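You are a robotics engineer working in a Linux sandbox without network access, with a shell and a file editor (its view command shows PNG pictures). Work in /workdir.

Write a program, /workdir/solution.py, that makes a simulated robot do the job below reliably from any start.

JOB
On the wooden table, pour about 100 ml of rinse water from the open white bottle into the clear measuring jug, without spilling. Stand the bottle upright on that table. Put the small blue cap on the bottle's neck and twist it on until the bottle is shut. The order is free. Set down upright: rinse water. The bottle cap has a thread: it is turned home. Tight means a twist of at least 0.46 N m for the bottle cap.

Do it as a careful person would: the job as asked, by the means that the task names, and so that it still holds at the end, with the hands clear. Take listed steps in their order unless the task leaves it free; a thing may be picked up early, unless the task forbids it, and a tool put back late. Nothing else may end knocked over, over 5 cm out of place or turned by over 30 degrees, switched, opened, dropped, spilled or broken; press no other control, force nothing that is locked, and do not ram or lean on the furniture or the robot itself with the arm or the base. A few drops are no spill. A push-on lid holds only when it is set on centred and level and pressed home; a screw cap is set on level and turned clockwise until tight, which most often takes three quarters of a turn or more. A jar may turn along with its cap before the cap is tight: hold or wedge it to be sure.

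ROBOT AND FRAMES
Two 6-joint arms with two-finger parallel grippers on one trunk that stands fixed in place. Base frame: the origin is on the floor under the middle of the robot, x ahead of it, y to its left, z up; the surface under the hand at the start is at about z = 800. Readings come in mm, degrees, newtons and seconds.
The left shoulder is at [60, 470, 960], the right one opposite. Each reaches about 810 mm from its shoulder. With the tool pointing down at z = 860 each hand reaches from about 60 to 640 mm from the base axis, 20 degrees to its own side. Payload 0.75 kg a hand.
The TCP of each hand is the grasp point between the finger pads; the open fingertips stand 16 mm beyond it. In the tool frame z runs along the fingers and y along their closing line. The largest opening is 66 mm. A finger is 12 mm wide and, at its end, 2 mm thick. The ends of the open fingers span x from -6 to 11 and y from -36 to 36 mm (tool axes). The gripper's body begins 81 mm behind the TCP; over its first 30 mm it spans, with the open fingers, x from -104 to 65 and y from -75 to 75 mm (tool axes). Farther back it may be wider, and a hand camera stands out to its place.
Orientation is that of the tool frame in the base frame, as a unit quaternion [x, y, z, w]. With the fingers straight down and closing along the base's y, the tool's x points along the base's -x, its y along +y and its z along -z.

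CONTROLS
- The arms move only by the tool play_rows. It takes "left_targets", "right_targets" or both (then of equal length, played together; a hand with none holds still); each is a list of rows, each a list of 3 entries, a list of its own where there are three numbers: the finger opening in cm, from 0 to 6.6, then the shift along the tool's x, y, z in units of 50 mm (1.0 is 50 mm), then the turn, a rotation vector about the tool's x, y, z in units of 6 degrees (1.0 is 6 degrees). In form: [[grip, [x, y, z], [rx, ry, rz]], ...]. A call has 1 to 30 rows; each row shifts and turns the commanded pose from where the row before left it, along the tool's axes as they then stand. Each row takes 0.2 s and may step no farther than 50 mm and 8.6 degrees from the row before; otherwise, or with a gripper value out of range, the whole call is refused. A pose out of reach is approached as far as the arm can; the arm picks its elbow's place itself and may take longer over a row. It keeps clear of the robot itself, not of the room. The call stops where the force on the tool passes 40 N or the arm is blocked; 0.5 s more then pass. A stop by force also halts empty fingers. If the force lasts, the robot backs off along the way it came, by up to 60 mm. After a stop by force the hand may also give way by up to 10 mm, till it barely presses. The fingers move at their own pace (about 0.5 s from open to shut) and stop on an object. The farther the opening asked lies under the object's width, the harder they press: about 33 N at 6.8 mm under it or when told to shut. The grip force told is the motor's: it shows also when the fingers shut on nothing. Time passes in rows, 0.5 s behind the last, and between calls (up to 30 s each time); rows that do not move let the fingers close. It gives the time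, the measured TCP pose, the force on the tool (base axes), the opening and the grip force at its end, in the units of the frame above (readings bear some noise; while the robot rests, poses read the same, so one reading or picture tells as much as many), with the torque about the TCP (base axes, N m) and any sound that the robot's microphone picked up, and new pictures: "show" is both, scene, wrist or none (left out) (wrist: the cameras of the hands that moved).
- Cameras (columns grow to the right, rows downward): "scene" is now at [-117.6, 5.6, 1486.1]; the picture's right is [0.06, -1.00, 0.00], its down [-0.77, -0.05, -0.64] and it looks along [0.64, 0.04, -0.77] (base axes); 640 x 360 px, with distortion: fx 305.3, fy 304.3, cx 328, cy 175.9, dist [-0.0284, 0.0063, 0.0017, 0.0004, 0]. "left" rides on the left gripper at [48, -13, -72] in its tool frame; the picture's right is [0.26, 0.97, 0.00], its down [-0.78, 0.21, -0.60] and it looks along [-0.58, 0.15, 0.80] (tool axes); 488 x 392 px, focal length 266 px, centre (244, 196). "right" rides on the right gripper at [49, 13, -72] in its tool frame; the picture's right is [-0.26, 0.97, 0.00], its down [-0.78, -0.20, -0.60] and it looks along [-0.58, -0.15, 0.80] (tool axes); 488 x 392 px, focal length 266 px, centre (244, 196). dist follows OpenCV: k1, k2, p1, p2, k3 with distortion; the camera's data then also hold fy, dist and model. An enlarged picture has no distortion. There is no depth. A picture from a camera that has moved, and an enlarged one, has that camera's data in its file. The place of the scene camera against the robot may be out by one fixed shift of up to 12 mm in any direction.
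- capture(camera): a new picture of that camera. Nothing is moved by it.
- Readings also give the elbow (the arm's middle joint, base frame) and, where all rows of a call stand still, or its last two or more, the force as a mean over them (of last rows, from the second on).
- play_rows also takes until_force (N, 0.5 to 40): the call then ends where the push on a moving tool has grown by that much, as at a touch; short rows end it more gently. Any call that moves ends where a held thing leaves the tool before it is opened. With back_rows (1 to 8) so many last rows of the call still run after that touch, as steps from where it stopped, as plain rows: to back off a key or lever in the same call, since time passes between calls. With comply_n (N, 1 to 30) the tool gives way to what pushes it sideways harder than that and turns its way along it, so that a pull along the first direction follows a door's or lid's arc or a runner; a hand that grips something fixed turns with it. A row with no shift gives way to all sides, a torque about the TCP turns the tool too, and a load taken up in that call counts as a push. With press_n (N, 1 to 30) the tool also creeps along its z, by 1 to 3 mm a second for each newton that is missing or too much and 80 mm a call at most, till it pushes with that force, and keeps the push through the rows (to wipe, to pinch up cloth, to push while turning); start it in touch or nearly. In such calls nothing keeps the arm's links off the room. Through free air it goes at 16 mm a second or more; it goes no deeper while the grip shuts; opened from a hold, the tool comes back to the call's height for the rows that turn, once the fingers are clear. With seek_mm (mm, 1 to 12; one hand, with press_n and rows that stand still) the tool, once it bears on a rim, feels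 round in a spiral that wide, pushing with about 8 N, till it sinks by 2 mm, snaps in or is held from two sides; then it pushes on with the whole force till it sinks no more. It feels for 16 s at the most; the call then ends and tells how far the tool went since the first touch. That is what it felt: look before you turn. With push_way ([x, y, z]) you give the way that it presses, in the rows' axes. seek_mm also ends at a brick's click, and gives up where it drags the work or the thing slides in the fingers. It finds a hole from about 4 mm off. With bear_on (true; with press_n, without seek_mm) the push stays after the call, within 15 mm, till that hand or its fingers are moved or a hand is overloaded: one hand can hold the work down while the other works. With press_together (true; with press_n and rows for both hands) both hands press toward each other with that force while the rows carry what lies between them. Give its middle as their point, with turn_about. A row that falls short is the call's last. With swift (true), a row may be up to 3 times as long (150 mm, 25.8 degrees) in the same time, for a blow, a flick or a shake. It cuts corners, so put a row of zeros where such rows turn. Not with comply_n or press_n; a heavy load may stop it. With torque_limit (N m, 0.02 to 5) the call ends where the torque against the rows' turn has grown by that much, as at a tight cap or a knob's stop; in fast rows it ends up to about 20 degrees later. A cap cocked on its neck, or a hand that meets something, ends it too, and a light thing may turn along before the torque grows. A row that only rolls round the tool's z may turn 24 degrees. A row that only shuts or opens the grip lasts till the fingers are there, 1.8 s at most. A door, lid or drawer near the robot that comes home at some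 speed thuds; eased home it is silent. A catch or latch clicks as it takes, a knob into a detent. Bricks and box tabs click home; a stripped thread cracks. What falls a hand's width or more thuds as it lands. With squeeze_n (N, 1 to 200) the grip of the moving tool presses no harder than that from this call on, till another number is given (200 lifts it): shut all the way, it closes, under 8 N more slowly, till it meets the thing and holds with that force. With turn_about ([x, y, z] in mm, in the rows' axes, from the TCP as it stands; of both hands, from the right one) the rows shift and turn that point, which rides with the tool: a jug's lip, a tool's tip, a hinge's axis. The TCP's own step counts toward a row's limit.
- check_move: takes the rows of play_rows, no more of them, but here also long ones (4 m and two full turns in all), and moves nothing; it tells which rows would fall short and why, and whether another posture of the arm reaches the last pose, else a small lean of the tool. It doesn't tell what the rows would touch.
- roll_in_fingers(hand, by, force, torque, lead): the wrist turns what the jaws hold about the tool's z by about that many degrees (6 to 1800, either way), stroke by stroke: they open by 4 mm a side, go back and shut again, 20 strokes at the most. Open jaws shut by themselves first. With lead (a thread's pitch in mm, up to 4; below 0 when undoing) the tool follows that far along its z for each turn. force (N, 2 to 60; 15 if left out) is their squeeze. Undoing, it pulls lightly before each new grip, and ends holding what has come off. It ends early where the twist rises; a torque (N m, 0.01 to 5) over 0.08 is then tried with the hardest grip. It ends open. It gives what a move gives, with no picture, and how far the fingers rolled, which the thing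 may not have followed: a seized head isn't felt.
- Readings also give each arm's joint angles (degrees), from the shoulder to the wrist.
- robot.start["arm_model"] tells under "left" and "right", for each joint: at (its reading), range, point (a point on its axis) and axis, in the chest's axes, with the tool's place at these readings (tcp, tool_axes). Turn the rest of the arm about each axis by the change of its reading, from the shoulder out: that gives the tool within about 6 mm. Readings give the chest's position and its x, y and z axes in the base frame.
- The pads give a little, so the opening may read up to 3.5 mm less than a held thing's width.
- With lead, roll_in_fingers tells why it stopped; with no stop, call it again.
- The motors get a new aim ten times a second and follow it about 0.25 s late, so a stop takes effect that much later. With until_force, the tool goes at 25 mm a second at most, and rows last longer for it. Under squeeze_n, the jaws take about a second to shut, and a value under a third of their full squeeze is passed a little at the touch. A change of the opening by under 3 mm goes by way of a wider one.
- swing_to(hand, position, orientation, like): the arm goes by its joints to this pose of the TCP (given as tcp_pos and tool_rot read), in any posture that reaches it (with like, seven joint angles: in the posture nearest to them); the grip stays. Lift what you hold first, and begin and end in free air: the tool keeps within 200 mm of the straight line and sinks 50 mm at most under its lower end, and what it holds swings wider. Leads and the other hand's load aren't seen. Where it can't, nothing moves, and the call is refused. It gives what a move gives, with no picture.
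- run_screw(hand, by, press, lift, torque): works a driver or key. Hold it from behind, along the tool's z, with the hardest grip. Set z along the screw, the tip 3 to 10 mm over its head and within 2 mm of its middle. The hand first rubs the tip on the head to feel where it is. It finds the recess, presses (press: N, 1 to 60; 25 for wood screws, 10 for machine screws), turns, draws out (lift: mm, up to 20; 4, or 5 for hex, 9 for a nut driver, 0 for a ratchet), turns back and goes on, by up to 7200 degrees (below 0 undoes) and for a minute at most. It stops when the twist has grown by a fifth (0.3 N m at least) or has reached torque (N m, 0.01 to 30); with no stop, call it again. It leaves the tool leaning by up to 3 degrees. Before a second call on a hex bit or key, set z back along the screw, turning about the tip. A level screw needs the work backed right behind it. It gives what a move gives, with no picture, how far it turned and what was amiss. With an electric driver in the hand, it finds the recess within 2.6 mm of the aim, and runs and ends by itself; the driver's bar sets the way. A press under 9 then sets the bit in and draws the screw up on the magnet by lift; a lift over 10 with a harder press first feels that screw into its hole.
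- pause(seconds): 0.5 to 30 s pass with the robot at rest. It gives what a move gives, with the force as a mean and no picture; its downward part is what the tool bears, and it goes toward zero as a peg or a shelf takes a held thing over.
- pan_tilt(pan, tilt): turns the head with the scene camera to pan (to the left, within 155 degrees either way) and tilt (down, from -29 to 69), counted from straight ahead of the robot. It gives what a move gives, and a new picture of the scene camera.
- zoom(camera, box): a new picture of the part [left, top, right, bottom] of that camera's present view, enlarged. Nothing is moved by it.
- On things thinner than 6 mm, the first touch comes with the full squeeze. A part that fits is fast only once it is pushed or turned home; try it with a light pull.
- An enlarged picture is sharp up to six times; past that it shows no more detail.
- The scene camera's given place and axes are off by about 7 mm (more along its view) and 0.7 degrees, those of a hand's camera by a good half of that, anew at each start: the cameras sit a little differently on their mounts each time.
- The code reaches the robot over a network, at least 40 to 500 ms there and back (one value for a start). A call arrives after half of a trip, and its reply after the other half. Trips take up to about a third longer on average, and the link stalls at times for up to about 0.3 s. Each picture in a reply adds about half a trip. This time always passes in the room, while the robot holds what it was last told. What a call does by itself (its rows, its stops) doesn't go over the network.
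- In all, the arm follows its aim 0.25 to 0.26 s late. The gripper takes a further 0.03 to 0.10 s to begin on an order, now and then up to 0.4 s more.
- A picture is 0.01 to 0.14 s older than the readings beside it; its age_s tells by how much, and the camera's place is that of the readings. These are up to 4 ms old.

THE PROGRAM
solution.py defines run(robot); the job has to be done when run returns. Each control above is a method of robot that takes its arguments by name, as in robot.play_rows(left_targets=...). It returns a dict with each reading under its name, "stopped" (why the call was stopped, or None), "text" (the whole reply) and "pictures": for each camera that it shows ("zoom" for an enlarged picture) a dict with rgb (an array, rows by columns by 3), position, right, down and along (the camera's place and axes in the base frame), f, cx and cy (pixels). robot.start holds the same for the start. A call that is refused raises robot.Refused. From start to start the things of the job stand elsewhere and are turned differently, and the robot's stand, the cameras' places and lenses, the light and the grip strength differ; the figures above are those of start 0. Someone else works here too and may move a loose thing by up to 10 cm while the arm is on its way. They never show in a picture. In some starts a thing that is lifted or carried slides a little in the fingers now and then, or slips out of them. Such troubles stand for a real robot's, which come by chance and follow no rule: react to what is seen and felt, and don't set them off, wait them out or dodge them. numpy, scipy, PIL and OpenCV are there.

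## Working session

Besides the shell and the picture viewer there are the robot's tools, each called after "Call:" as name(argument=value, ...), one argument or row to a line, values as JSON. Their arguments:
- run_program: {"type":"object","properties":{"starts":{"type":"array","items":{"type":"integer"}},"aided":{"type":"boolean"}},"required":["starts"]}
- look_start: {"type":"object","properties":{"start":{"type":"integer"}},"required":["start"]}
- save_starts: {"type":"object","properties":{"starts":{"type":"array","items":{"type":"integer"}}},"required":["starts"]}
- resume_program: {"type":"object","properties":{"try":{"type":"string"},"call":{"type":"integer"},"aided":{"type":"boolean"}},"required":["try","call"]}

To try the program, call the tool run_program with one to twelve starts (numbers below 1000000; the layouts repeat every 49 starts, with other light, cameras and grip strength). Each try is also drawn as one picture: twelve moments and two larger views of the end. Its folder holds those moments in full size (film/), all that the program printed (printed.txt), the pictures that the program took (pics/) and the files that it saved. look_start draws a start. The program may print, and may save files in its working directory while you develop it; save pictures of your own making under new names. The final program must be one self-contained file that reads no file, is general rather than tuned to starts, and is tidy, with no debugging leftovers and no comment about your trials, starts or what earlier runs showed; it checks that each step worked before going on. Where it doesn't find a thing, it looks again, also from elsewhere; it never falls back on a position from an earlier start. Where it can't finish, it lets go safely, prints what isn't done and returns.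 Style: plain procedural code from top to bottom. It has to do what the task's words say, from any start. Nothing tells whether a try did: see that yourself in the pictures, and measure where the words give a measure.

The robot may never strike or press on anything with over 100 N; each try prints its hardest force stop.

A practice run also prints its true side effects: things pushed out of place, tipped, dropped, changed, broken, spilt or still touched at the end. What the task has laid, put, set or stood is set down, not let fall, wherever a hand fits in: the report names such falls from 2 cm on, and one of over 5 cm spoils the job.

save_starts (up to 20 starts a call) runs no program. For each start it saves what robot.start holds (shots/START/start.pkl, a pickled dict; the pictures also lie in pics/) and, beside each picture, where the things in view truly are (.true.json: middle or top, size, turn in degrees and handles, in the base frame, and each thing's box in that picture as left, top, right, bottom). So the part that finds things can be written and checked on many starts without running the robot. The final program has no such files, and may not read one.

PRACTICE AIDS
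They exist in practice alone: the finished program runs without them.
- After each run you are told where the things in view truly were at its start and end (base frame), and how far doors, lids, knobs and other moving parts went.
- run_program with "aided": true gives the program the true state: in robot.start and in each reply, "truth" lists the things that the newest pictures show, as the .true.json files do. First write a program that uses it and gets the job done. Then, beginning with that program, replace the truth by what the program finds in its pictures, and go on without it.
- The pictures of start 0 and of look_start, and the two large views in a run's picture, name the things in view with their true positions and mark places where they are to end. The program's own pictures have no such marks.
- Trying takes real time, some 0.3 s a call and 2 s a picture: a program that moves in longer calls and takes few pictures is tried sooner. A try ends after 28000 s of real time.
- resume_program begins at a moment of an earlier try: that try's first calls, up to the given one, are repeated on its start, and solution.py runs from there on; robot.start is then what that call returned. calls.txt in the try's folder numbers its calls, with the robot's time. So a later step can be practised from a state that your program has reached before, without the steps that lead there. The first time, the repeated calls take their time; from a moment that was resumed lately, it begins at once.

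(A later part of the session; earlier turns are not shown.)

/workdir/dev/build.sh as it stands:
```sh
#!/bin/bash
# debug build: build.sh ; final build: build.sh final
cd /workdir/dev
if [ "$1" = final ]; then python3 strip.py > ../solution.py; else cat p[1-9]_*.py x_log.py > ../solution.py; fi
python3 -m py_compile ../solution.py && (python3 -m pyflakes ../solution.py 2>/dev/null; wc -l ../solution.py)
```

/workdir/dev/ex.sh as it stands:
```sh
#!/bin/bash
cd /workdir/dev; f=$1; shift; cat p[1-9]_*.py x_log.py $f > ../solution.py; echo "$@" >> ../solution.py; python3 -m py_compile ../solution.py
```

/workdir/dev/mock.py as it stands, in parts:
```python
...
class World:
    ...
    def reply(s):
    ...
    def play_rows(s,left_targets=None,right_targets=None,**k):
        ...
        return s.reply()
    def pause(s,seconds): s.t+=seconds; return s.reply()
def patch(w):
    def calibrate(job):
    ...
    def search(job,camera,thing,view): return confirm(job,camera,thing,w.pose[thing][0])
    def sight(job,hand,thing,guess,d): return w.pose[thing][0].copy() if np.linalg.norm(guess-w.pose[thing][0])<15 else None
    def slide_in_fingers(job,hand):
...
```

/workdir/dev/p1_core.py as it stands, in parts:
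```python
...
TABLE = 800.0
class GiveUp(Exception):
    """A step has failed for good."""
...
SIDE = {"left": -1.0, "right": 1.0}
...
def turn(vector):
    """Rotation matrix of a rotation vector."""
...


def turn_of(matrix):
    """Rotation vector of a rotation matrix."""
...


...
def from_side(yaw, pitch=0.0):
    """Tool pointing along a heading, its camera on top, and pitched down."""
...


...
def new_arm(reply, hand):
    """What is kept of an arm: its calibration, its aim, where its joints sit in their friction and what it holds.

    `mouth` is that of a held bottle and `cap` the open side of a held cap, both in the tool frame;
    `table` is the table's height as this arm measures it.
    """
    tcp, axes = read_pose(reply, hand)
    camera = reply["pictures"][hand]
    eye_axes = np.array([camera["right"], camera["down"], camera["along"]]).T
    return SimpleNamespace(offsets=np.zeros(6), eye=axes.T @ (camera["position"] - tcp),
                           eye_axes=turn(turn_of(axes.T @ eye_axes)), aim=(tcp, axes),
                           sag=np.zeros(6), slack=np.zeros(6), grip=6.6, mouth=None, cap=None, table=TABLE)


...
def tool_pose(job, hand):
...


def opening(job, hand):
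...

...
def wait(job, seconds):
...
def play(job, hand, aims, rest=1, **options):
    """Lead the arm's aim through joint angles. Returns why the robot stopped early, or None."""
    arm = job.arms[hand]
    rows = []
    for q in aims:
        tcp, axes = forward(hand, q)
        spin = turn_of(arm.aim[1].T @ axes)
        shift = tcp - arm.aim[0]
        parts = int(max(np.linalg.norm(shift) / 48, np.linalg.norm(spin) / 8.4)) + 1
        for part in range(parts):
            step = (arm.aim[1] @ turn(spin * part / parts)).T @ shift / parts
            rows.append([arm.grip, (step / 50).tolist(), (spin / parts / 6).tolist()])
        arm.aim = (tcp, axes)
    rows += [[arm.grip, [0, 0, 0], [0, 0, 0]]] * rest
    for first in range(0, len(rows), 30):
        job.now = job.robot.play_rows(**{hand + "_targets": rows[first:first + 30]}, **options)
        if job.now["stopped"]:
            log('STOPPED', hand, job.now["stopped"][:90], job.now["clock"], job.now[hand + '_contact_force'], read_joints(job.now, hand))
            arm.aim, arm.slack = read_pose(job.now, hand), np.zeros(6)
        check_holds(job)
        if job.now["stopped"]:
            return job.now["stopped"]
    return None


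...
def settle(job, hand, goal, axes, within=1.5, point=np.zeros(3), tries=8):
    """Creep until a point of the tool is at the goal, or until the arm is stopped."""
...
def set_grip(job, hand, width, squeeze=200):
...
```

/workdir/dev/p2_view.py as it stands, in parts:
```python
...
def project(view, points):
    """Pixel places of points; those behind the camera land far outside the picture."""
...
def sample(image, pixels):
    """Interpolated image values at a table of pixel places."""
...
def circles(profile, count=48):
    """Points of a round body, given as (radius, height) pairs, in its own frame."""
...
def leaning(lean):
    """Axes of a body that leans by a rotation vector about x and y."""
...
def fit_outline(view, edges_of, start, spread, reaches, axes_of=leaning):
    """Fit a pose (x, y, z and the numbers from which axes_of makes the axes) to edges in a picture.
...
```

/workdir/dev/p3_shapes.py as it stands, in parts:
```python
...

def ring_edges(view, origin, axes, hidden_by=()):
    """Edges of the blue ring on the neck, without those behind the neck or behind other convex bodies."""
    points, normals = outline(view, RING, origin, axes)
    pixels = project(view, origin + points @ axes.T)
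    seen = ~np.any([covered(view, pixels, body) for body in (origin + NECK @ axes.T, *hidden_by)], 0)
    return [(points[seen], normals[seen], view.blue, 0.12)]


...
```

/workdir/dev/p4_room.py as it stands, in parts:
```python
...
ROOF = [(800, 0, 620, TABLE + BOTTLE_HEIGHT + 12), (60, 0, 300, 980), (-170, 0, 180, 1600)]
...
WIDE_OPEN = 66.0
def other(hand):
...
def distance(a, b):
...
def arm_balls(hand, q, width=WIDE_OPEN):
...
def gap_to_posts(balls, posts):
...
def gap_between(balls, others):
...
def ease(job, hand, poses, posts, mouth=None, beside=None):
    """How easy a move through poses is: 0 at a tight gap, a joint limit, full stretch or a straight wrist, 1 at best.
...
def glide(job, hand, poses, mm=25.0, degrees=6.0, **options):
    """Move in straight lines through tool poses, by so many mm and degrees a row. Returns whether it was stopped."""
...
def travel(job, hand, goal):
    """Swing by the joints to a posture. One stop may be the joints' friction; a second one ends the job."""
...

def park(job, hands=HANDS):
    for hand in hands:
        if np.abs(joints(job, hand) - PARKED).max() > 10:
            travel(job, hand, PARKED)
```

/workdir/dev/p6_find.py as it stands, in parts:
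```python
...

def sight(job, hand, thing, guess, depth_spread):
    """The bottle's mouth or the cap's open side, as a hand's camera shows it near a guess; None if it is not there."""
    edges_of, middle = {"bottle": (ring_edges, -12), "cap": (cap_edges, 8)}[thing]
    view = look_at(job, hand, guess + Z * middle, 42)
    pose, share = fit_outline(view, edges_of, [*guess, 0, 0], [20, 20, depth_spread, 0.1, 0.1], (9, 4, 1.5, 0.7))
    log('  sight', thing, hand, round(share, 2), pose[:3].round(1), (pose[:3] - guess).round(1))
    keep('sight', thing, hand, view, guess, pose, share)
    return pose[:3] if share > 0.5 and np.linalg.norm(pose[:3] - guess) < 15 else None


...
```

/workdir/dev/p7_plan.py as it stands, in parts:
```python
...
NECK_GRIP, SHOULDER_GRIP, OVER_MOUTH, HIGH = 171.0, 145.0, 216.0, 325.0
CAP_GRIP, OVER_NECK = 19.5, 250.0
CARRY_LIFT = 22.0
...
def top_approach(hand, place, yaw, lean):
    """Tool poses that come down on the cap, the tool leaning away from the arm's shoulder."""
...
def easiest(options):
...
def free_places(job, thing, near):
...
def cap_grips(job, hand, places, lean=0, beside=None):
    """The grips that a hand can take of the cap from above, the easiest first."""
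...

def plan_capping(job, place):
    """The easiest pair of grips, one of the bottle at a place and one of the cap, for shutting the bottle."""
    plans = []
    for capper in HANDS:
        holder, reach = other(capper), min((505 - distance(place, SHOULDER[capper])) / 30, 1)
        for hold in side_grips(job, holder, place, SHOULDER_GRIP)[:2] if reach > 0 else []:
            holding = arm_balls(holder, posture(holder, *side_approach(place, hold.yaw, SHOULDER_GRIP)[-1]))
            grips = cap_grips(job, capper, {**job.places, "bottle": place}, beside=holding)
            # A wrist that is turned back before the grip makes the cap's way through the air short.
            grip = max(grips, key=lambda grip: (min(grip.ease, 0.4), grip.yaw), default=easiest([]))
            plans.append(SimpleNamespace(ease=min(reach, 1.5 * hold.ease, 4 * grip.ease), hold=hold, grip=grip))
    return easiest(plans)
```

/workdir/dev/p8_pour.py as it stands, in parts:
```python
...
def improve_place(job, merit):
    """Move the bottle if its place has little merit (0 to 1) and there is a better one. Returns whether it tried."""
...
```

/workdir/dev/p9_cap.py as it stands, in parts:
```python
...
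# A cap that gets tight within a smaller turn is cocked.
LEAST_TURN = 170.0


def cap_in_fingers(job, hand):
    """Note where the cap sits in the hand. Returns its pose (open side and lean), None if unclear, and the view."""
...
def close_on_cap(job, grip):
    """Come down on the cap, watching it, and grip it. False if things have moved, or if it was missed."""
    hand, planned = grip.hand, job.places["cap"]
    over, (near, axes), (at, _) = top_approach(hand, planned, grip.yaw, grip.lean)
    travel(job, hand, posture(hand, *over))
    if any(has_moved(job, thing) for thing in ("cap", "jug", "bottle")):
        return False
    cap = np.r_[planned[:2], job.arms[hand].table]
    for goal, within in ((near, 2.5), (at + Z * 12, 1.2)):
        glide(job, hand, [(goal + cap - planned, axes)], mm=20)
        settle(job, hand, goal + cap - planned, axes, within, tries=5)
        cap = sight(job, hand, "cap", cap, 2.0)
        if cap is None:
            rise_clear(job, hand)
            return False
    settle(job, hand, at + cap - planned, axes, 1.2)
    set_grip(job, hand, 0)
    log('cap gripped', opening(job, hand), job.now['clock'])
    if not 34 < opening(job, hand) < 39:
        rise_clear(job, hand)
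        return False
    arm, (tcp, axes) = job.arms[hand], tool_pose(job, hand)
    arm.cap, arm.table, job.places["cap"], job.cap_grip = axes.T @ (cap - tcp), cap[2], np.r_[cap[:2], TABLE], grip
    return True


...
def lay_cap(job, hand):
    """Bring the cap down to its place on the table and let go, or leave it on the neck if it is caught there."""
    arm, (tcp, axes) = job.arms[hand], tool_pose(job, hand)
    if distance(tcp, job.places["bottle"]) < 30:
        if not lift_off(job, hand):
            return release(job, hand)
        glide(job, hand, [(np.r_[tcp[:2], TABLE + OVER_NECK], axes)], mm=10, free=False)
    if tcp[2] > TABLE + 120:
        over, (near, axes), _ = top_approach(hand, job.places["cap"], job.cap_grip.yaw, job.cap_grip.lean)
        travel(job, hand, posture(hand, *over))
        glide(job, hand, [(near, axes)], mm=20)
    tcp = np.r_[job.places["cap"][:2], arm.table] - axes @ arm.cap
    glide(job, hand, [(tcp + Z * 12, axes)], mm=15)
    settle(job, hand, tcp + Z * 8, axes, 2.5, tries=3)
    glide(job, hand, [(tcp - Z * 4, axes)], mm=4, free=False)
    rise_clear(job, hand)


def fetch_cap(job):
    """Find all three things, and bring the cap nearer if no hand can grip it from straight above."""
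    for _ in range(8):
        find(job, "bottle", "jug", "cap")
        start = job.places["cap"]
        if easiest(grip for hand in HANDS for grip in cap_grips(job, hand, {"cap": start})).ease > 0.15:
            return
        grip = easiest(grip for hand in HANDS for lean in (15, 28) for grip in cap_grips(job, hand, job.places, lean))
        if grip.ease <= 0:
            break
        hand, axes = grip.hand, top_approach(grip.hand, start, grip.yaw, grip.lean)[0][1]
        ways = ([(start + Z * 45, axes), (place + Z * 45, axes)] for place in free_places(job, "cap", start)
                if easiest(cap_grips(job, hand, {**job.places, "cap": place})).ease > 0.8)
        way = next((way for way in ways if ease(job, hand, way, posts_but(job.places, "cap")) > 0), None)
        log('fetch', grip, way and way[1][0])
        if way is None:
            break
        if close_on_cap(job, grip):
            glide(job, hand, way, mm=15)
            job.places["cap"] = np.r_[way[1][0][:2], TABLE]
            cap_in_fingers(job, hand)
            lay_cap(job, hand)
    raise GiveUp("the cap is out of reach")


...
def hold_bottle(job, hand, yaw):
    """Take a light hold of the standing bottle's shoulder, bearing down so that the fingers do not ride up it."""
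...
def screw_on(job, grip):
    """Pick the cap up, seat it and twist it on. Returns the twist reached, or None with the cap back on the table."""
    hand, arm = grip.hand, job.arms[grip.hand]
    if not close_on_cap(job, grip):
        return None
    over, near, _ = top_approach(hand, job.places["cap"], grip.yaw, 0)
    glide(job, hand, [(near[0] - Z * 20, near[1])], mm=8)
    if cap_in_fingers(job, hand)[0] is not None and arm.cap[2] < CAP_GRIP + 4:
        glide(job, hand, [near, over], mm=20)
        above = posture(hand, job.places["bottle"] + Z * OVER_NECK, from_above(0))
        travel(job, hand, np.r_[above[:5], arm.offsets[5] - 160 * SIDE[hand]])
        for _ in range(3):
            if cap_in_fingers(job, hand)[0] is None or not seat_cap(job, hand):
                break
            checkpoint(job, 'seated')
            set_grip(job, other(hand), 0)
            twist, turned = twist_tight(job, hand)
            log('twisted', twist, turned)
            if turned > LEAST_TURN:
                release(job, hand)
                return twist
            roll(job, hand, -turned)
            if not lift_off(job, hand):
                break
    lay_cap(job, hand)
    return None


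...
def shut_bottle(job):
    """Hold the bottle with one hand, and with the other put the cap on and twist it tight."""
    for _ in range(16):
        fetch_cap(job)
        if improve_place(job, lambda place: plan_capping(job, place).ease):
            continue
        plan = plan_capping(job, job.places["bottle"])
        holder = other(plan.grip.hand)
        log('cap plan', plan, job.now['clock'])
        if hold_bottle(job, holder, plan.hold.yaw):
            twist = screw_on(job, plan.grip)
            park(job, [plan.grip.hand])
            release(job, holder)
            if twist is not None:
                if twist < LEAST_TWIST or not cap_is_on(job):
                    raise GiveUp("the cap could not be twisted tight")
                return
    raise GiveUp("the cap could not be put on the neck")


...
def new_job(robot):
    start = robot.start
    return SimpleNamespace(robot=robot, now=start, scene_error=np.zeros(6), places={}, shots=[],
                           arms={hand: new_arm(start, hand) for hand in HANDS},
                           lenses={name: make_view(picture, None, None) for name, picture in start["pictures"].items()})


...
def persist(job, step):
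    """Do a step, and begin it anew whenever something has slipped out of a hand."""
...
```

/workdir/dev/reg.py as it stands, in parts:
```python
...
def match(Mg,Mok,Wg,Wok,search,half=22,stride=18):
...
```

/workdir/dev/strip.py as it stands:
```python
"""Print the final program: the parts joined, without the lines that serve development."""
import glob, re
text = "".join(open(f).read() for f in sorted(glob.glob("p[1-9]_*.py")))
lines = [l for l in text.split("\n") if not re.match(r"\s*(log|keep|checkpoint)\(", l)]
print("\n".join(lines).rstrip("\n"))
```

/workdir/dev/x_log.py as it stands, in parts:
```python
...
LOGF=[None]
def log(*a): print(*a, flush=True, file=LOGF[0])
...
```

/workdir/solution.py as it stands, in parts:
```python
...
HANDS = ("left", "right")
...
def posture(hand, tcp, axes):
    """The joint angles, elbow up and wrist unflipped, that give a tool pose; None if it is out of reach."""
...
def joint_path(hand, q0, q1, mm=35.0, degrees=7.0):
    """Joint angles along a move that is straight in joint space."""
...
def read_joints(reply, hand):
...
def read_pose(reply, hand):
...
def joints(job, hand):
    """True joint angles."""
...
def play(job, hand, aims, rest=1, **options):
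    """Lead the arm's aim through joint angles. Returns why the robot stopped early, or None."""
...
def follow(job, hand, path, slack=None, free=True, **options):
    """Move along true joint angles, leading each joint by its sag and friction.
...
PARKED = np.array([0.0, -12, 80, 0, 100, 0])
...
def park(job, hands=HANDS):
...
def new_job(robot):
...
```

```bash
cd /workdir/dev; cp -r p[1-9]_*.py old/ 2>/dev/null; mkdir -p old/c11; mv old/p[1-9]_*.py old/c11/; cat > e30.py <<'E'


def experiment(robot):
    job=new_job(robot); park(job)
    def show(tag):
        print(tag, *[ (h, (posture(h,*job.arms[h].aim)-read_joints(job.now,h)).round(2), (job.arms[h].aim[0]-read_pose(job.now,h)[0]).round(1)) for h in HANDS], job.now['clock'])
    def wiggle(h):
        q=PARKED
        for d in (6,-6):
            follow(job,h,joint_path(h,joints(job,h),q+d)); follow(job,h,joint_path(h,joints(job,h),q)); print('   sag',h,job.arms[h].sag.round(2))
    show('parked')
    for h in HANDS:
        wiggle(h)
        job.now=robot.play_rows(**{h+'_targets':[[6.6,[0.3,0.2,-0.4],[0.3,0.2,0]],[6.6,[0,0,0],[0,0,0]]]})
        show('offset'); wiggle(h)
        tcp,axes=job.arms[h].aim
        try:
            job.now=robot.swing_to(hand=h,position=tcp.tolist(),orientation=Rotation.from_matrix(axes).as_quat().tolist(),like=list(map(float,job.now[h+'_joint angles'])))
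            print(job.now['text'][:300])
        except robot.Refused as e: print('refused',e)
        show('swung'); play(job,h,[],rest=3); show('rest'); wiggle(h); wiggle(h)
E
./ex.sh e30.py ""
```

```text
(no output)
```

Call:
run_program(
  starts=[0,1],
  aided=true,
)

```text
start 0: the program ran to its end; ended at 74 s after 40 calls; force stops 0; side effects: none; picture: runs/063_start0/film.png
truly, at the start (base frame, mm): rinse water bottle middle [464.0, 37.0, 894.0], turned -25.0 degrees; measuring jug middle [719.0, -169.0, 872.0], turned -81.0 degrees; ring stand top [850.0, 50.0, 800.0], turned -90.0 degrees; bottle cap middle [420.0, 180.0, 808.0], turned -90.0 degrees
truly, at the end (base frame, mm): rinse water bottle middle [464.0, 37.0, 894.0], turned -25.0 degrees; measuring jug middle [719.0, -169.0, 872.0], turned -81.0 degrees; ring stand top [850.0, 50.0, 800.0], turned -90.0 degrees
  0.3 ]), array([-5.9,  0.3,  4.8])) 7.6
   sag left [ 1.  -0.3 -0.  -0.9 -0.6  0.9]
   sag left [ 1.  -0.2 -0.6 -1.2  0.   1.1]
offset ('left', array([ 4.5 ,  0.8 ,  1.68, -3.28, -4.7 ,  3.7 ]), array([ 17. , -13.3, -10.5])) ('right', array([ 1.1 , -1.6 ,  0.78, -1.42, -0.5 ,  0.4 ]), array([-5.1,  1.4,  4.6])) 16.1
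   sag left [ 1.   0.9  2.  -2.5 -2.5  3. ]
   sag left [ 1.   1.   1.9 -2.5 -2.5  3. ]
clock: 24.9
left_tcp_pos: [381.1, 472.9, 1170.0]
left_tool_rot: [-0.022, 0.995, 0.016, 0.098]
left_contact_force: [2.2, 0.4, 7.0]
left_ft_torque: [-0.1, 0.35, -0.07]
left_opening: 65.8
left_grasp_force: 0.0
left_joint angles: [0.9, -11.3, 0.0, 81.9, -2.2, 98.3, 2.8]
left_elbow: [59.1, 470.2, 1265.0]
swung ('left', array([ 0.2 , -0.2 ,  0.38, -0.18, -0.6 ,  0.4 ]), array([ 1.1, -0.9, -0.8])) ('right', array([ 1.1 , -1.4 ,  0.78, -1.42, -0.5 ,  0.4 ]), array([-4.6,  1.6,  4.1])) 24.9
rest ('left', array([ 0.1 , -0.2 ,  0.08, -0.08, -0.2 ,  0.2 ]), array([ 0.3, -0.5,  0.5])) ('right', array([ 1.2 , -1.4 ,  0.78, -1.42, -0.5 ,  0.4 ]), array([-4.6,  1.8,  4.1])) 26.2
   sag left [-0.2 -1.1  0.3  0.  -0.7 -0. ]
   sag left [-0.3 -0.7 -0.1  0.2 -0.3 -0.4]
   sag left [ 0.1 -0.9 -0.  -0.1 -0.4  0.2]
   sag left [-0.2 -1.   0.   0.3 -0.3 -0.3]
   sag right [ 1.  -0.2  0.2 -1.3 -0.4  0.7]
   sag right [ 1.  -0.4 -0.1 -1.4  0.   0.9]
offset ('left', array([-0.1 , -0.3 ,  0.18,  0.12, -0.2 ,  0.1 ]), array([-0.2, -0.2,  1.1])) ('right', array([-2.1 ,  0.8 ,  1.98,  1.02, -5.  , -1.8 ]), array([ 17.5,  -7.5, -12. ])) 49.5
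   sag right [-1.   0.9  2.   1.3 -2.5 -2.1]
   sag right [-1.   1.1  1.4  1.1 -2.5 -2.4]
clock: 57.9
left_tcp_pos: [377.9, 468.2, 1178.9]
left_tool_rot: [-0.003, 0.995, -0.001, 0.096]
left_contact_force: [-2.5, -0.2, -1.4]
left_ft_torque: [0.05, -0.09, 0.11]
left_opening: 65.8
left_grasp_force: 0.0
left_joint angles: [0.3, -11.1, 0.0, 79.8, 0.0, 100.4, 0.5]
left_elbow: [58.2, 470.2, 126
swung ('left', array([-0.  , -0.4 ,  0.08,  0.12, -0.3 ,  0.1 ]), array([-0.1, -0.3,  1.9])) ('right', array([-0.3 ,  0.  ,  0.18,  0.22, -0.4 , -0.5 ]), array([ 1.6, -1.4, -0.7])) 57.9
rest ('left', array([-0.  , -0.4 ,  0.08,  0.12, -0.3 ,  0.1 ]), array([-0.1, -0.3,  1.9])) ('right', array([-0.1 ,  0.  ,  0.08,  0.02, -0.3 , -0.3 ]), array([ 1.1, -0.1, -0.1])) 59.2
   sag right [-0.3 -0.3 -0.3  0.3 -0.  -0.1]
   sag right [-0.1 -1.3 -0.1  0.  -0.1 -0.2]
   sag right [ 0.  -0.9  0.1 -0.2 -0.4  0.3]
   sag right [-0.1 -0.9 -0.2 -0.  -0.2 -0.2]
cpu 1 wall 45 calls 40

start 1: the program ran to its end; ended at 72 s after 40 calls; force stops 0; side effects: none; picture: runs/063_start1/film.png
truly, at the start (base frame, mm): rinse water bottle middle [568.0, 61.0, 894.0], turned 11.0 degrees; measuring jug middle [705.0, -197.0, 872.0], turned 45.0 degrees; ring stand top [900.0, 50.0, 800.0], turned -90.0 degrees; bottle cap middle [470.0, 180.0, 808.0], turned -90.0 degrees
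truly, at the end (base frame, mm): rinse water bottle middle [568.0, 61.0, 894.0], turned 11.0 degrees; measuring jug middle [705.0, -197.0, 872.0], turned 45.0 degrees; ring stand top [900.0, 50.0, 800.0], turned -90.0 degrees
4 ,  0.6 ]), array([-3.4,  1.9,  5.9])) 7.8
   sag left [ 1.  -0.   0.  -1.4 -0.3  1.1]
   sag left [ 1.  -0.4 -0.3 -1.1 -0.   0.6]
offset ('left', array([ 4.2 ,  0.6 ,  1.58, -3.48, -4.6 ,  3.2 ]), array([ 16.2, -10.2,  -9.7])) ('right', array([ 1.3 , -1.  , -0.02, -1.4 , -0.3 ,  0.7 ]), array([-2.9,  2.6,  5.6])) 15.9
   sag left [ 1.   1.1  2.  -2.5 -2.5  3. ]
   sag left [ 1.   1.1  1.9 -2.5 -2.5  3. ]
clock: 24.3
left_tcp_pos: [381.1, 472.4, 1170.1]
left_tool_rot: [-0.022, 0.995, 0.016, 0.1]
left_contact_force: [0.9, -0.3, 6.9]
left_ft_torque: [-0.1, 0.29, -0.06]
left_opening: 66.4
left_grasp_force: 0.0
left_joint angles: [1.0, -11.5, 0.0, 82.0, -2.3, 98.1, 2.9]
left_elbow: [61.9, 470.4, 1265.3]

swung ('left', array([ 0.1 , -0.1 ,  0.28, -0.08, -0.4 ,  0.3 ]), array([ 0.7, -0.4, -0.4])) ('right', array([ 1.3 , -0.9 , -0.02, -1.4 , -0.2 ,  0.7 ]), array([-2.5,  2.3,  5.5])) 24.3
rest ('left', array([ 0.1 , -0.2 ,  0.08,  0.02, -0.3 ,  0.3 ]), array([ 0.5, -0.6,  0.5])) ('right', array([ 1.3 , -0.9 , -0.02, -1.4 , -0.2 ,  0.7 ]), array([-2.5,  2.3,  5.4])) 25.6
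   sag left [-0.1 -0.3 -0.7  0.1 -0.2 -0.1]
   sag left [-0.  -1.1 -0.4  0.  -0.3 -0. ]
   sag left [-0.1 -0.2 -0.6 -0.  -0.1 -0. ]
   sag left [-0.2 -1.2 -0.2  0.2  0.1 -0.2]
   sag right [ 1.  -0.1 -0.2 -1.4 -0.2  1.2]
   sag right [ 1.  -0.3 -0.2 -1.6 -0.1  1.2]
offset ('left', array([-0.2 , -0.3 , -0.22,  0.32,  0.3 ,  0.  ]), array([-1.5, -0.3,  2.5])) ('right', array([-1.9 ,  0.7 ,  1.08,  1.02, -4.5 , -1.7 ]), array([16.6, -7. , -7.3])) 47.9
   sag right [-1.   1.1  1.9  1.3 -2.5 -1.8]
   sag right [-1.   1.1  1.7  1.2 -2.5 -2.3]
clock: 55.9
left_tcp_pos: [381.0, 469.4, 1175.9]
left_tool_rot: [-0.002, 0.995, -0.001, 0.097]
left_contact_force: [-1.5, 1.7, -0.5]
left_ft_torque: [0.05, -0.12, -0.05]
left_opening: 66.4
left_grasp_force: 0.0
left_joint angles: [0.1, -10.8, 0.0, 80.1, 0.0, 99.7, 0.2]
left_elbow: [62.1, 468.1, 1267
swung ('left', array([-0.2 , -0.4 , -0.22,  0.32,  0.2 ,  0.  ]), array([-1.4,  0.1,  3.4])) ('right', array([-0.3 ,  0.  ,  0.18,  0.52, -0.5 , -0.1 ]), array([ 1.7, -0.2, -0.3])) 55.9
rest ('left', array([-0.2 , -0.4 , -0.22,  0.32,  0.2 ,  0.  ]), array([-1.4,  0.2,  3.5])) ('right', array([-0.1 ,  0.  , -0.12,  0.12, -0.2 , -0.1 ]), array([ 1.1, -0.1,  1. ])) 57.1
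   sag right [-0.2 -0.6 -0.3  0.  -0.2 -0.1]
   sag right [ 0.2 -0.9 -0.3  0.  -0.1  0.1]
   sag right [ 0.1 -0.6 -0.4 -0.  -0.1  0.4]
   sag right [ 0.  -1.  -0.1  0.1 -0.1 -0.1]
cpu 1 wall 44 calls 40
```

```bash
cd /workdir/runs; python3 - <<'E'
import glob,re,numpy as np
E=[]
for f in sorted(glob.glob('05[5-9]*/log.txt')+glob.glob('06*/log.txt')):
    L=open(f).read().split('\n')
    for a,b in zip(L,L[1:]):
        if b.startswith('cap gripped'):
            m=re.match(r'  settled (\w+) \d+ \[(.*?)\]',a)
            if m: E.append([float(x) for x in m[2].split()])
E=np.array(E); print(len(E)); print(np.percentile(E[:,2],[0,1,5,50,95,100])); print(np.sort(np.linalg.norm(E[:,:3],axis=1))[-12:])
E
cd ../dev; cat p5_calib.py | sed -n 95,171p; cat strip.py
```

```text
97
[-8.6   -2.168 -0.8    0.     0.8    1.1  ]
[ 1.09544512  1.1         1.1045361   1.13578167  1.13578167  1.15758369
  1.15758369  1.17046999  1.18743421  1.22065556  2.02731349 10.53375527]
        if len(pairs) < 8:
            return None
        pixels, points = project(view, pairs[:, 0]), pairs[:, 1]
        agree = cv2.findHomography(points[:, :2], pixels, cv2.RANSAC, tolerance)[1][:, 0] > 0
        pixels, points = pixels[agree], points[agree]
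        view = moved(least_squares(misses, np.zeros(6), x_scale=[1, 1, 1, 8, 8, 8]).x)
    if len(points) < 25:
        return None
    some = np.linspace(0, len(points) - 1, 25).astype(int)
    return points[some], pixels[some]


def on_true_table(job, points):
    """Where points of the map, which was drawn before the scene camera was calibrated, truly are."""
    position, axes = camera_pose(job, "scene")
    return along_rays(position, (points - job.scene_pose[0]) @ job.scene_pose[1] @ axes.T, TABLE)


def fit_calibration(job, mounts, sightings, start, rounds):
    """Fit the joints' offsets and the cameras' mounts to what was seen. Returns the fit and its miss in pixels."""
    spread = np.r_[SCENE_SPREAD, ARM_SPREAD, ARM_SPREAD]

    def misses(x):
        values = x * spread
        job.scene_error = values[:6]
        for hand, part in zip(HANDS, values[6:].reshape(2, 12)):
            arm = job.arms[hand]
            arm.offsets, arm.eye_axes, arm.eye = part[:6], turn(part[6:9]) @ mounts[hand][1], mounts[hand][0] + part[9:]
        found = [x]
        for hand, q, tcp, points, pixels in sightings:
            arm = job.arms[hand]
            tcp, axes = true_pose(hand, q, tcp, arm.offsets)
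            lens = placed(job.lenses[hand], tcp + axes @ arm.eye, axes @ arm.eye_axes)
            found.append((project(lens, on_true_table(job, points)) - pixels).ravel())
        return np.concatenate(found)

    x = least_squares(misses, start, loss="soft_l1", f_scale=2, max_nfev=rounds).x
    return x, np.median(np.abs(misses(x)[len(x):]))


def near_table(job):
    """The middle of the table's near half."""
    return np.r_[job.table[:, 0].min() + 380, (job.table[:, 1].min() + job.table[:, 1].max()) / 2, TABLE]


def survey_posture(job, hand, first_joints, target):
    """The given joint angles, with the hand turned so that it stays high and its camera faces a point."""
    def merit(q):
        tcp, axes = forward(hand, q)
        aimed = unit(target - tcp - axes @ job.arms[hand].eye) @ axes @ job.arms[hand].eye_axes[:, 2]
        return aimed + min(gap_to_posts(arm_balls(hand, q), ROOF) - 65, 0) / 50

    return max((np.r_[first_joints, last] for last in np.arange(-155.0, 156, 10)), key=merit)


def calibrate(job):
    """Find the errors of the joints' readings and of the cameras' places from views of the table's grain."""
    table_grain, table_wood = map_table(job)
    mounts = {hand: (job.arms[hand].eye, job.arms[hand].eye_axes) for hand in HANDS}
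    sightings, fit = [], np.zeros(30)
    for hand in HANDS:
        for count, first_joints in enumerate(SURVEY_POSTURES, 1):
            travel(job, hand, survey_posture(job, hand, first_joints, near_table(job)))
            play(job, hand, [], rest=2)
            match = register(look(job, hand), table_grain, table_wood)
            if match is not None:
                sightings.append((hand, read_joints(job.now, hand), read_pose(job.now, hand)[0], *match))
                if count in (1, 3):
                    fit, _ = fit_calibration(job, mounts, sightings, fit, 4)
        travel(job, hand, PARKED)
        if sum(sighting[0] == hand for sighting in sightings) < 3:
            raise GiveUp(f"the {hand} arm could not be calibrated")
    fit, miss = fit_calibration(job, mounts, sightings, fit, 15)
    log('calibrated', round(miss, 2), job.scene_error.round(2), *[job.arms[hand].offsets.round(2) for hand in HANDS])
    if miss > 1.5:
        raise GiveUp("the arms could not be calibrated")
    job.table = on_true_table(job, job.table)
"""Print the final program: the parts joined, without the lines that serve development."""
import glob, re
text = "".join(open(f).read() for f in sorted(glob.glob("p[1-9]_*.py")))
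lines = [l for l in text.split("\n") if not re.match(r"\s*(log|keep|checkpoint)\(", l)]
print("\n".join(lines).rstrip("\n"))
```

```bash
cd /workdir/dev; python3 - <<'E'
def sub(f,a,b,n=1):
    s=open(f).read(); assert s.count(a)==n,(f,a,s.count(a)); open(f,'w').write(s.replace(a,b))
# re-anchor the aim
sub('p1_core.py','''    `table` is the table's height as this arm measures it.
''','''    `table` is the table's height as this arm measures it. The aim is `adrift` while it is only guessed from a reading.
''')
sub('p1_core.py','''eye_axes=turn(turn_of(axes.T @ eye_axes)), aim=(tcp, axes),
''','''eye_axes=turn(turn_of(axes.T @ eye_axes)), aim=(tcp, axes), adrift=True,
''')
sub('p1_core.py','''            arm.aim, arm.slack = read_pose(job.now, hand), np.zeros(6)
''','''            arm.aim, arm.adrift, arm.slack = read_pose(job.now, hand), True, np.zeros(6)
''')
sub('p4_room.py','''def park(job, hands=HANDS):
    for hand in hands:
        if np.abs(joints(job, hand) - PARKED).max() > 10:
            travel(job, hand, PARKED)
''','''def park(job, hands=HANDS):
    """Get hands out of the way. Rows only shift an aim, so one that is adrift is set outright there."""
    for hand in hands:
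        arm = job.arms[hand]
        if np.abs(joints(job, hand) - PARKED).max() > 10:
            travel(job, hand, PARKED)
        if arm.adrift:
            job.now = job.robot.swing_to(hand=hand, position=arm.aim[0].tolist(),
                                         orientation=Rotation.from_matrix(arm.aim[1]).as_quat().tolist(),
                                         like=np.array(job.now[hand + "_joint angles"]).tolist())
            arm.adrift, arm.sag = False, np.zeros(6)
            wait(job, 0.5)
''')
# open side up
sub('p3_shapes.py','''def ring_edges(''','''def lies_open_side_up(view, cap):
    """Whether the cap on the table shows a bright rim round a dark hollow, instead of its plain top."""
    rim, inside = sample(view.soft[..., 2], project(view, cap + circles([(17.6, 16), (14, 16)]).reshape(2, -1, 3)))
    return np.median(rim / (inside + 1)) > 1.35


def ring_edges(''')
sub('p6_find.py','''def sight(job, hand, thing, guess, depth_spread):
    """The bottle's mouth or the cap's open side, as a hand's camera shows it near a guess; None if it is not there."""
    edges_of, middle = {"bottle": (ring_edges, -12), "cap": (cap_edges, 8)}[thing]
    view = look_at(job, hand, guess + Z * middle, 42)
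    pose, share = fit_outline(view, edges_of, [*guess, 0, 0], [20, 20, depth_spread, 0.1, 0.1], (9, 4, 1.5, 0.7))
''','''def sight(job, hand, thing, guess, depth_spread, lean=(0, 0)):
    """The bottle's mouth or the cap's open side, as a hand's camera shows it near a guess; None if it is not there."""
    edges_of, middle = {"bottle": (ring_edges, -12), "cap": (cap_edges, 8)}[thing]
    view = look_at(job, hand, guess + leaning(lean)[:, 2] * middle, 42)
    pose, share = fit_outline(view, edges_of, [*guess, *lean], [20, 20, depth_spread, 0.1, 0.1], (9, 4, 1.5, 0.7))
''')
sub('p7_plan.py','CAP_GRIP, OVER_NECK = 19.5, 250.0','CAP_GRIP, OVER_NECK = 18.5, 250.0')
sub('p7_plan.py','''def plan_capping(''','''def cap_places(job, hand):
    """The free places, the nearest first, at which a hand can grip the cap with ease."""
    return (place for place in free_places(job, "cap", job.places["cap"])
            if easiest(cap_grips(job, hand, {**job.places, "cap": place})).ease > 0.8)


def plan_capping(''')
sub('p9_cap.py','''LEAST_TURN = 170.0
''','''LEAST_TURN = 170.0
HANDOVER = np.array([380.0, 0, 1150])
''')
sub('p9_cap.py','''    settle(job, hand, at + cap - planned, axes, 1.2)
    set_grip(job, hand, 0)
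''','''    job.cap_upturned = lies_open_side_up(look_at(job, hand, cap + Z * 8, 42), cap)
    log('upturned', job.cap_upturned)
    settle(job, hand, at + cap - planned, axes, 1.2)
    if np.linalg.norm(tool_pose(job, hand)[0] - (at + cap - planned)) < 4:
        set_grip(job, hand, 0)
''')
sub('p9_cap.py','''    if distance(tcp, job.places["bottle"]) < 30:
        if not''','''    if distance(tcp, job.places["bottle"]) < 30 and tcp[2] < TABLE + OVER_NECK:
        if not''')
sub('p9_cap.py','''        ways = ([(start + Z * 45, axes), (place + Z * 45, axes)] for place in free_places(job, "cap", start)
                if easiest(cap_grips(job, hand, {**job.places, "cap": place})).ease > 0.8)
''','''        ways = ([(start + Z * 45, axes), (place + Z * 45, axes)] for place in cap_places(job, hand))
''')
sub('p9_cap.py','''def fetch_cap(job):''','''def lift_cap(job, grip):
    """Lift the gripped cap high. False, with the cap still low over its place, if it does not stay put in the hand."""
    over, near, _ = top_approach(grip.hand, job.places["cap"], grip.yaw, 0)
    glide(job, grip.hand, [(near[0] - Z * 20, near[1])], mm=8)
    if cap_in_fingers(job, grip.hand)[0] is None or job.arms[grip.hand].cap[2] > CAP_GRIP + 4:
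        return False
    glide(job, grip.hand, [near, over], mm=20)
    return True


def take_cap(job, hand):
    """Take the cap out of the other hand, which points at this one. Returns whether this hand now holds it."""
    giver, (tcp, giving) = other(hand), tool_pose(job, other(hand))
    cap, axes = tcp + giving @ (job.arms[giver].cap - Z * 16), giving @ turn(Y * 180) @ turn(Z * 90 * SIDE[hand])
    lean = turn_of(Rotation.align_vectors([giving[:, 2]], [Z])[0].as_matrix())[:2]
    travel(job, hand, posture(hand, cap - axes[:, 2] * 110, axes))
    for gap, within in ((45, 2.5), (18, 1.5)):
        glide(job, hand, [(cap - axes[:, 2] * (CAP_GRIP + gap), axes)], mm=12)
        settle(job, hand, cap, axes, within, Z * (CAP_GRIP + gap), tries=5)
        cap = sight(job, hand, "cap", cap, 20, lean)
        if cap is None:
            break
    else:
        settle(job, hand, cap, axes, 1.2, Z * CAP_GRIP)
        set_grip(job, hand, 0)
    log('taken', opening(job, hand), opening(job, giver))
    empty = giver if 34 < opening(job, hand) < 39 else hand
    job.arms[other(empty)].cap, job.arms[empty].cap = job.arms[giver].cap if empty == hand else Z * CAP_GRIP, None
    set_grip(job, empty, WIDE_OPEN)
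    tcp, axes = tool_pose(job, empty)
    glide(job, empty, [(tcp - axes[:, 2] * 90, axes)], mm=12)
    park(job, [empty])
    return empty == giver


def turn_cap_over(job):
    """Pass a cap that lies open side up to the other hand, which lays it down the right way up."""
    grip = easiest(grip for hand in HANDS for grip in cap_grips(job, hand, job.places))
    giver, taker = grip.hand, other(grip.hand)
    place = next(cap_places(job, taker), None)
    log('turn over', grip, place)
    if place is None:
        raise GiveUp("there is no room to turn the cap over")
    if not close_on_cap(job, grip):
        return
    if job.cap_upturned and lift_cap(job, grip):
        travel(job, giver, posture(giver, HANDOVER, from_side(90 * SIDE[giver])))
        if take_cap(job, taker):
            job.places["cap"], job.cap_upturned = place, False
            job.cap_grip = easiest(cap_grips(job, taker, job.places))
    lay_cap(job, job.cap_grip.hand)


def fetch_cap(job):''')
sub('p9_cap.py','''    over, near, _ = top_approach(hand, job.places["cap"], grip.yaw, 0)
    glide(job, hand, [(near[0] - Z * 20, near[1])], mm=8)
    if cap_in_fingers(job, hand)[0] is not None and arm.cap[2] < CAP_GRIP + 4:
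        glide(job, hand, [near, over], mm=20)
''','''    if not job.cap_upturned and lift_cap(job, grip):
''')
sub('p9_cap.py','''        fetch_cap(job)
        if improve_place(job, lambda place: plan_capping(job, place).ease):
''','''        fetch_cap(job)
        if job.cap_upturned:
            turn_cap_over(job)
            continue
        if improve_place(job, lambda place: plan_capping(job, place).ease):
''')
sub('p9_cap.py','places={}, shots=[],','places={}, shots=[], cap_upturned=False,')
sub('mock.py','''    def pause(s,seconds)''','''    def swing_to(s,hand,position,orientation,like): s.aim[hand]=np.array(position),Rotation.from_quat(orientation).as_matrix(); return s.reply()
    def pause(s,seconds)''')
sub('mock.py','def sight(job,hand,thing,guess,d): return w.pose[thing][0].copy() if np.linalg.norm(guess-w.pose[thing][0])<15 else None','''def sight(job,hand,thing,guess,d,lean=(0,0)):
        if lean[0]: return guess
        return w.pose[thing][0].copy() if np.linalg.norm(guess-w.pose[thing][0])<15 else None
    def look_at(*a): return None
    def lies_open_side_up(view,cap): return False''')
E
python3 - <<'E'
import sys; sys.path.insert(0,'/workdir/dev')
from v import *
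for giver in HANDS:
    hand=other(giver); giving=from_side(90*SIDE[giver])
    print(giver, posture(giver,HANDOVER,giving).round())
    print(turn_of(Rotation.align_vectors([giving[:, 2]], [Z])[0].as_matrix()))
    for s in (1,-1):
        axes=giving@turn(Y*180)@turn(Z*90*SIDE[hand]*s)
        for d in (110,18):
            q=posture(hand,HANDOVER+giving[:,2]*2-axes[:,2]*d,axes)
            print(' ',hand,s,d,q.round(), axes[:,0].round(), round(gap_between(arm_balls(hand,q),arm_balls(giver,posture(giver,HANDOVER,giving),36))), round(gap_to_posts(arm_balls(hand,q),ROOF)))
E
```

```text
left [ 40.  14.  93. 104.  52.  69.]
[90.  0.  0.]
  right 1 110 [ 26.   3. 108. 100.  66. -23.] [-1. -0.  0.] 85 70
  right 1 18 [ 38.  12.  96. 103.  54. -22.] [-1. -0.  0.] 20 70
  right -1 110 [ 26.   3. 108. 100.  66. 157.] [ 1.  0. -0.] 85 70
  right -1 18 [ 38.  12.  96. 103.  54. 158.] [ 1.  0. -0.] 20 70
right [ 40.  14.  93. 104.  52.  69.]
[-90.   0.   0.]
  left 1 110 [ 26.   3. 108. 100.  66. -23.] [-1.  0. -0.] 85 70
  left 1 18 [ 38.  12.  96. 103.  54. -22.] [-1.  0. -0.] 20 70
  left -1 110 [ 26.   3. 108. 100.  66. 157.] [ 1. -0.  0.] 85 70
  left -1 18 [ 38.  12.  96. 103.  54. 158.] [ 1. -0.  0.] 20 70
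```

```bash
cd /workdir/dev; python3 - <<'E'
s=open('p9_cap.py').read()
a=s.index('def take_cap'); b=s.index('def fetch_cap')
s=s[:a]+'''def close_on_offered_cap(job, hand):
    """Come up to the cap that the other hand holds out, watching it, and grip it crosswise. False if it was missed."""
    tcp, offer = tool_pose(job, other(hand))
    cap, axes = tcp + offer @ (job.arms[other(hand)].cap - Z * 16), offer @ turn(Y * 180) @ turn(Z * 90 * SIDE[hand])
    lean = np.cross(Z, offer[:, 2])[:2] * np.degrees(np.arccos(offer[2, 2]))
    travel(job, hand, posture(hand, cap - axes[:, 2] * 110, axes))
    for gap, within in ((45, 2.5), (18, 1.5)):
        glide(job, hand, [(cap - axes[:, 2] * (CAP_GRIP + gap), axes)], mm=12)
        settle(job, hand, cap, axes, within, Z * (CAP_GRIP + gap), tries=5)
        cap = sight(job, hand, "cap", cap, 20, lean)
        if cap is None:
            return False
    settle(job, hand, cap, axes, 1.2, Z * CAP_GRIP)
    set_grip(job, hand, 0)
    log('taken', opening(job, hand), opening(job, other(hand)), job.now[hand + '_contact_force'])
    return 34 < opening(job, hand) < 39


def back_away(job, hand):
    """Open the hand, draw it straight back and park it."""
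    job.arms[hand].cap = None
    set_grip(job, hand, WIDE_OPEN)
    tcp, axes = tool_pose(job, hand)
    glide(job, hand, [(tcp - axes[:, 2] * 90, axes)], mm=12)
    park(job, [hand])


def turn_cap_over(job, grip):
    """Pass a cap that lies open side up to the other hand, which lays it down the right way up."""
    giver, taker = grip.hand, other(grip.hand)
    place = next(cap_places(job, taker), None)
    log('turn over', grip, place, job.now['clock'])
    if place is None:
        raise GiveUp("there is no room to turn the cap over")
    if not close_on_cap(job, grip):
        return
    if job.cap_upturned and lift_cap(job, grip):
        travel(job, giver, posture(giver, HANDOVER, from_side(90 * SIDE[giver])))
        if close_on_offered_cap(job, taker):
            job.arms[taker].cap, job.places["cap"], job.cap_upturned = Z * CAP_GRIP, place, False
            job.cap_grip = easiest(cap_grips(job, taker, job.places))
        back_away(job, other(job.cap_grip.hand))
    lay_cap(job, job.cap_grip.hand)


'''+s[b:]
old='''        if job.cap_upturned:
            turn_cap_over(job)
            continue
'''
assert old in s; s=s.replace(old,'')
old='''        if hold_bottle(job, holder, plan.hold.yaw):
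'''
assert old in s; s=s.replace(old,'''        if job.cap_upturned:
            turn_cap_over(job, plan.grip)
        elif hold_bottle(job, holder, plan.hold.yaw):
''')
open('p9_cap.py','w').write(s)
E
cat > e31.py <<'E'


def experiment(robot):
    """Flip the cap by the handover itself, then let the program cope."""
    LOGF[0]=open('log.txt','w')
    job=new_job(robot); park(job); calibrate(job)
    real=lies_open_side_up; flips=[]
    def fake(view,cap):
        if real(view,cap): flips.append(1)
        return real(view,cap) or not flips
    globals().update(lies_open_side_up=fake)
    job.cap_upturned=True
    persist(job,shut_bottle); print('shut', len(flips))
E
./ex.sh e31.py ""; python3 mock.py 0 0 1 2 5 2>&1 | tail
```

```text
0 Done: about 99 ml are poured, the bottle stands upright and  | t 204 calls 104 cpu 9 gap 19 jug grips 1 1 []
1 Done: about 99 ml are poured, the bottle stands upright and  | t 206 calls 104 cpu 8 gap 21 jug grips 1 1 []
2 Done: about 100 ml are poured, the bottle stands upright and | t 200 calls 103 cpu 4 gap 19 jug grips 1 1 []
5 Done: about 100 ml are poured, the bottle stands upright and | t 193 calls 102 cpu 4 gap 20 jug grips 1 1 []
```

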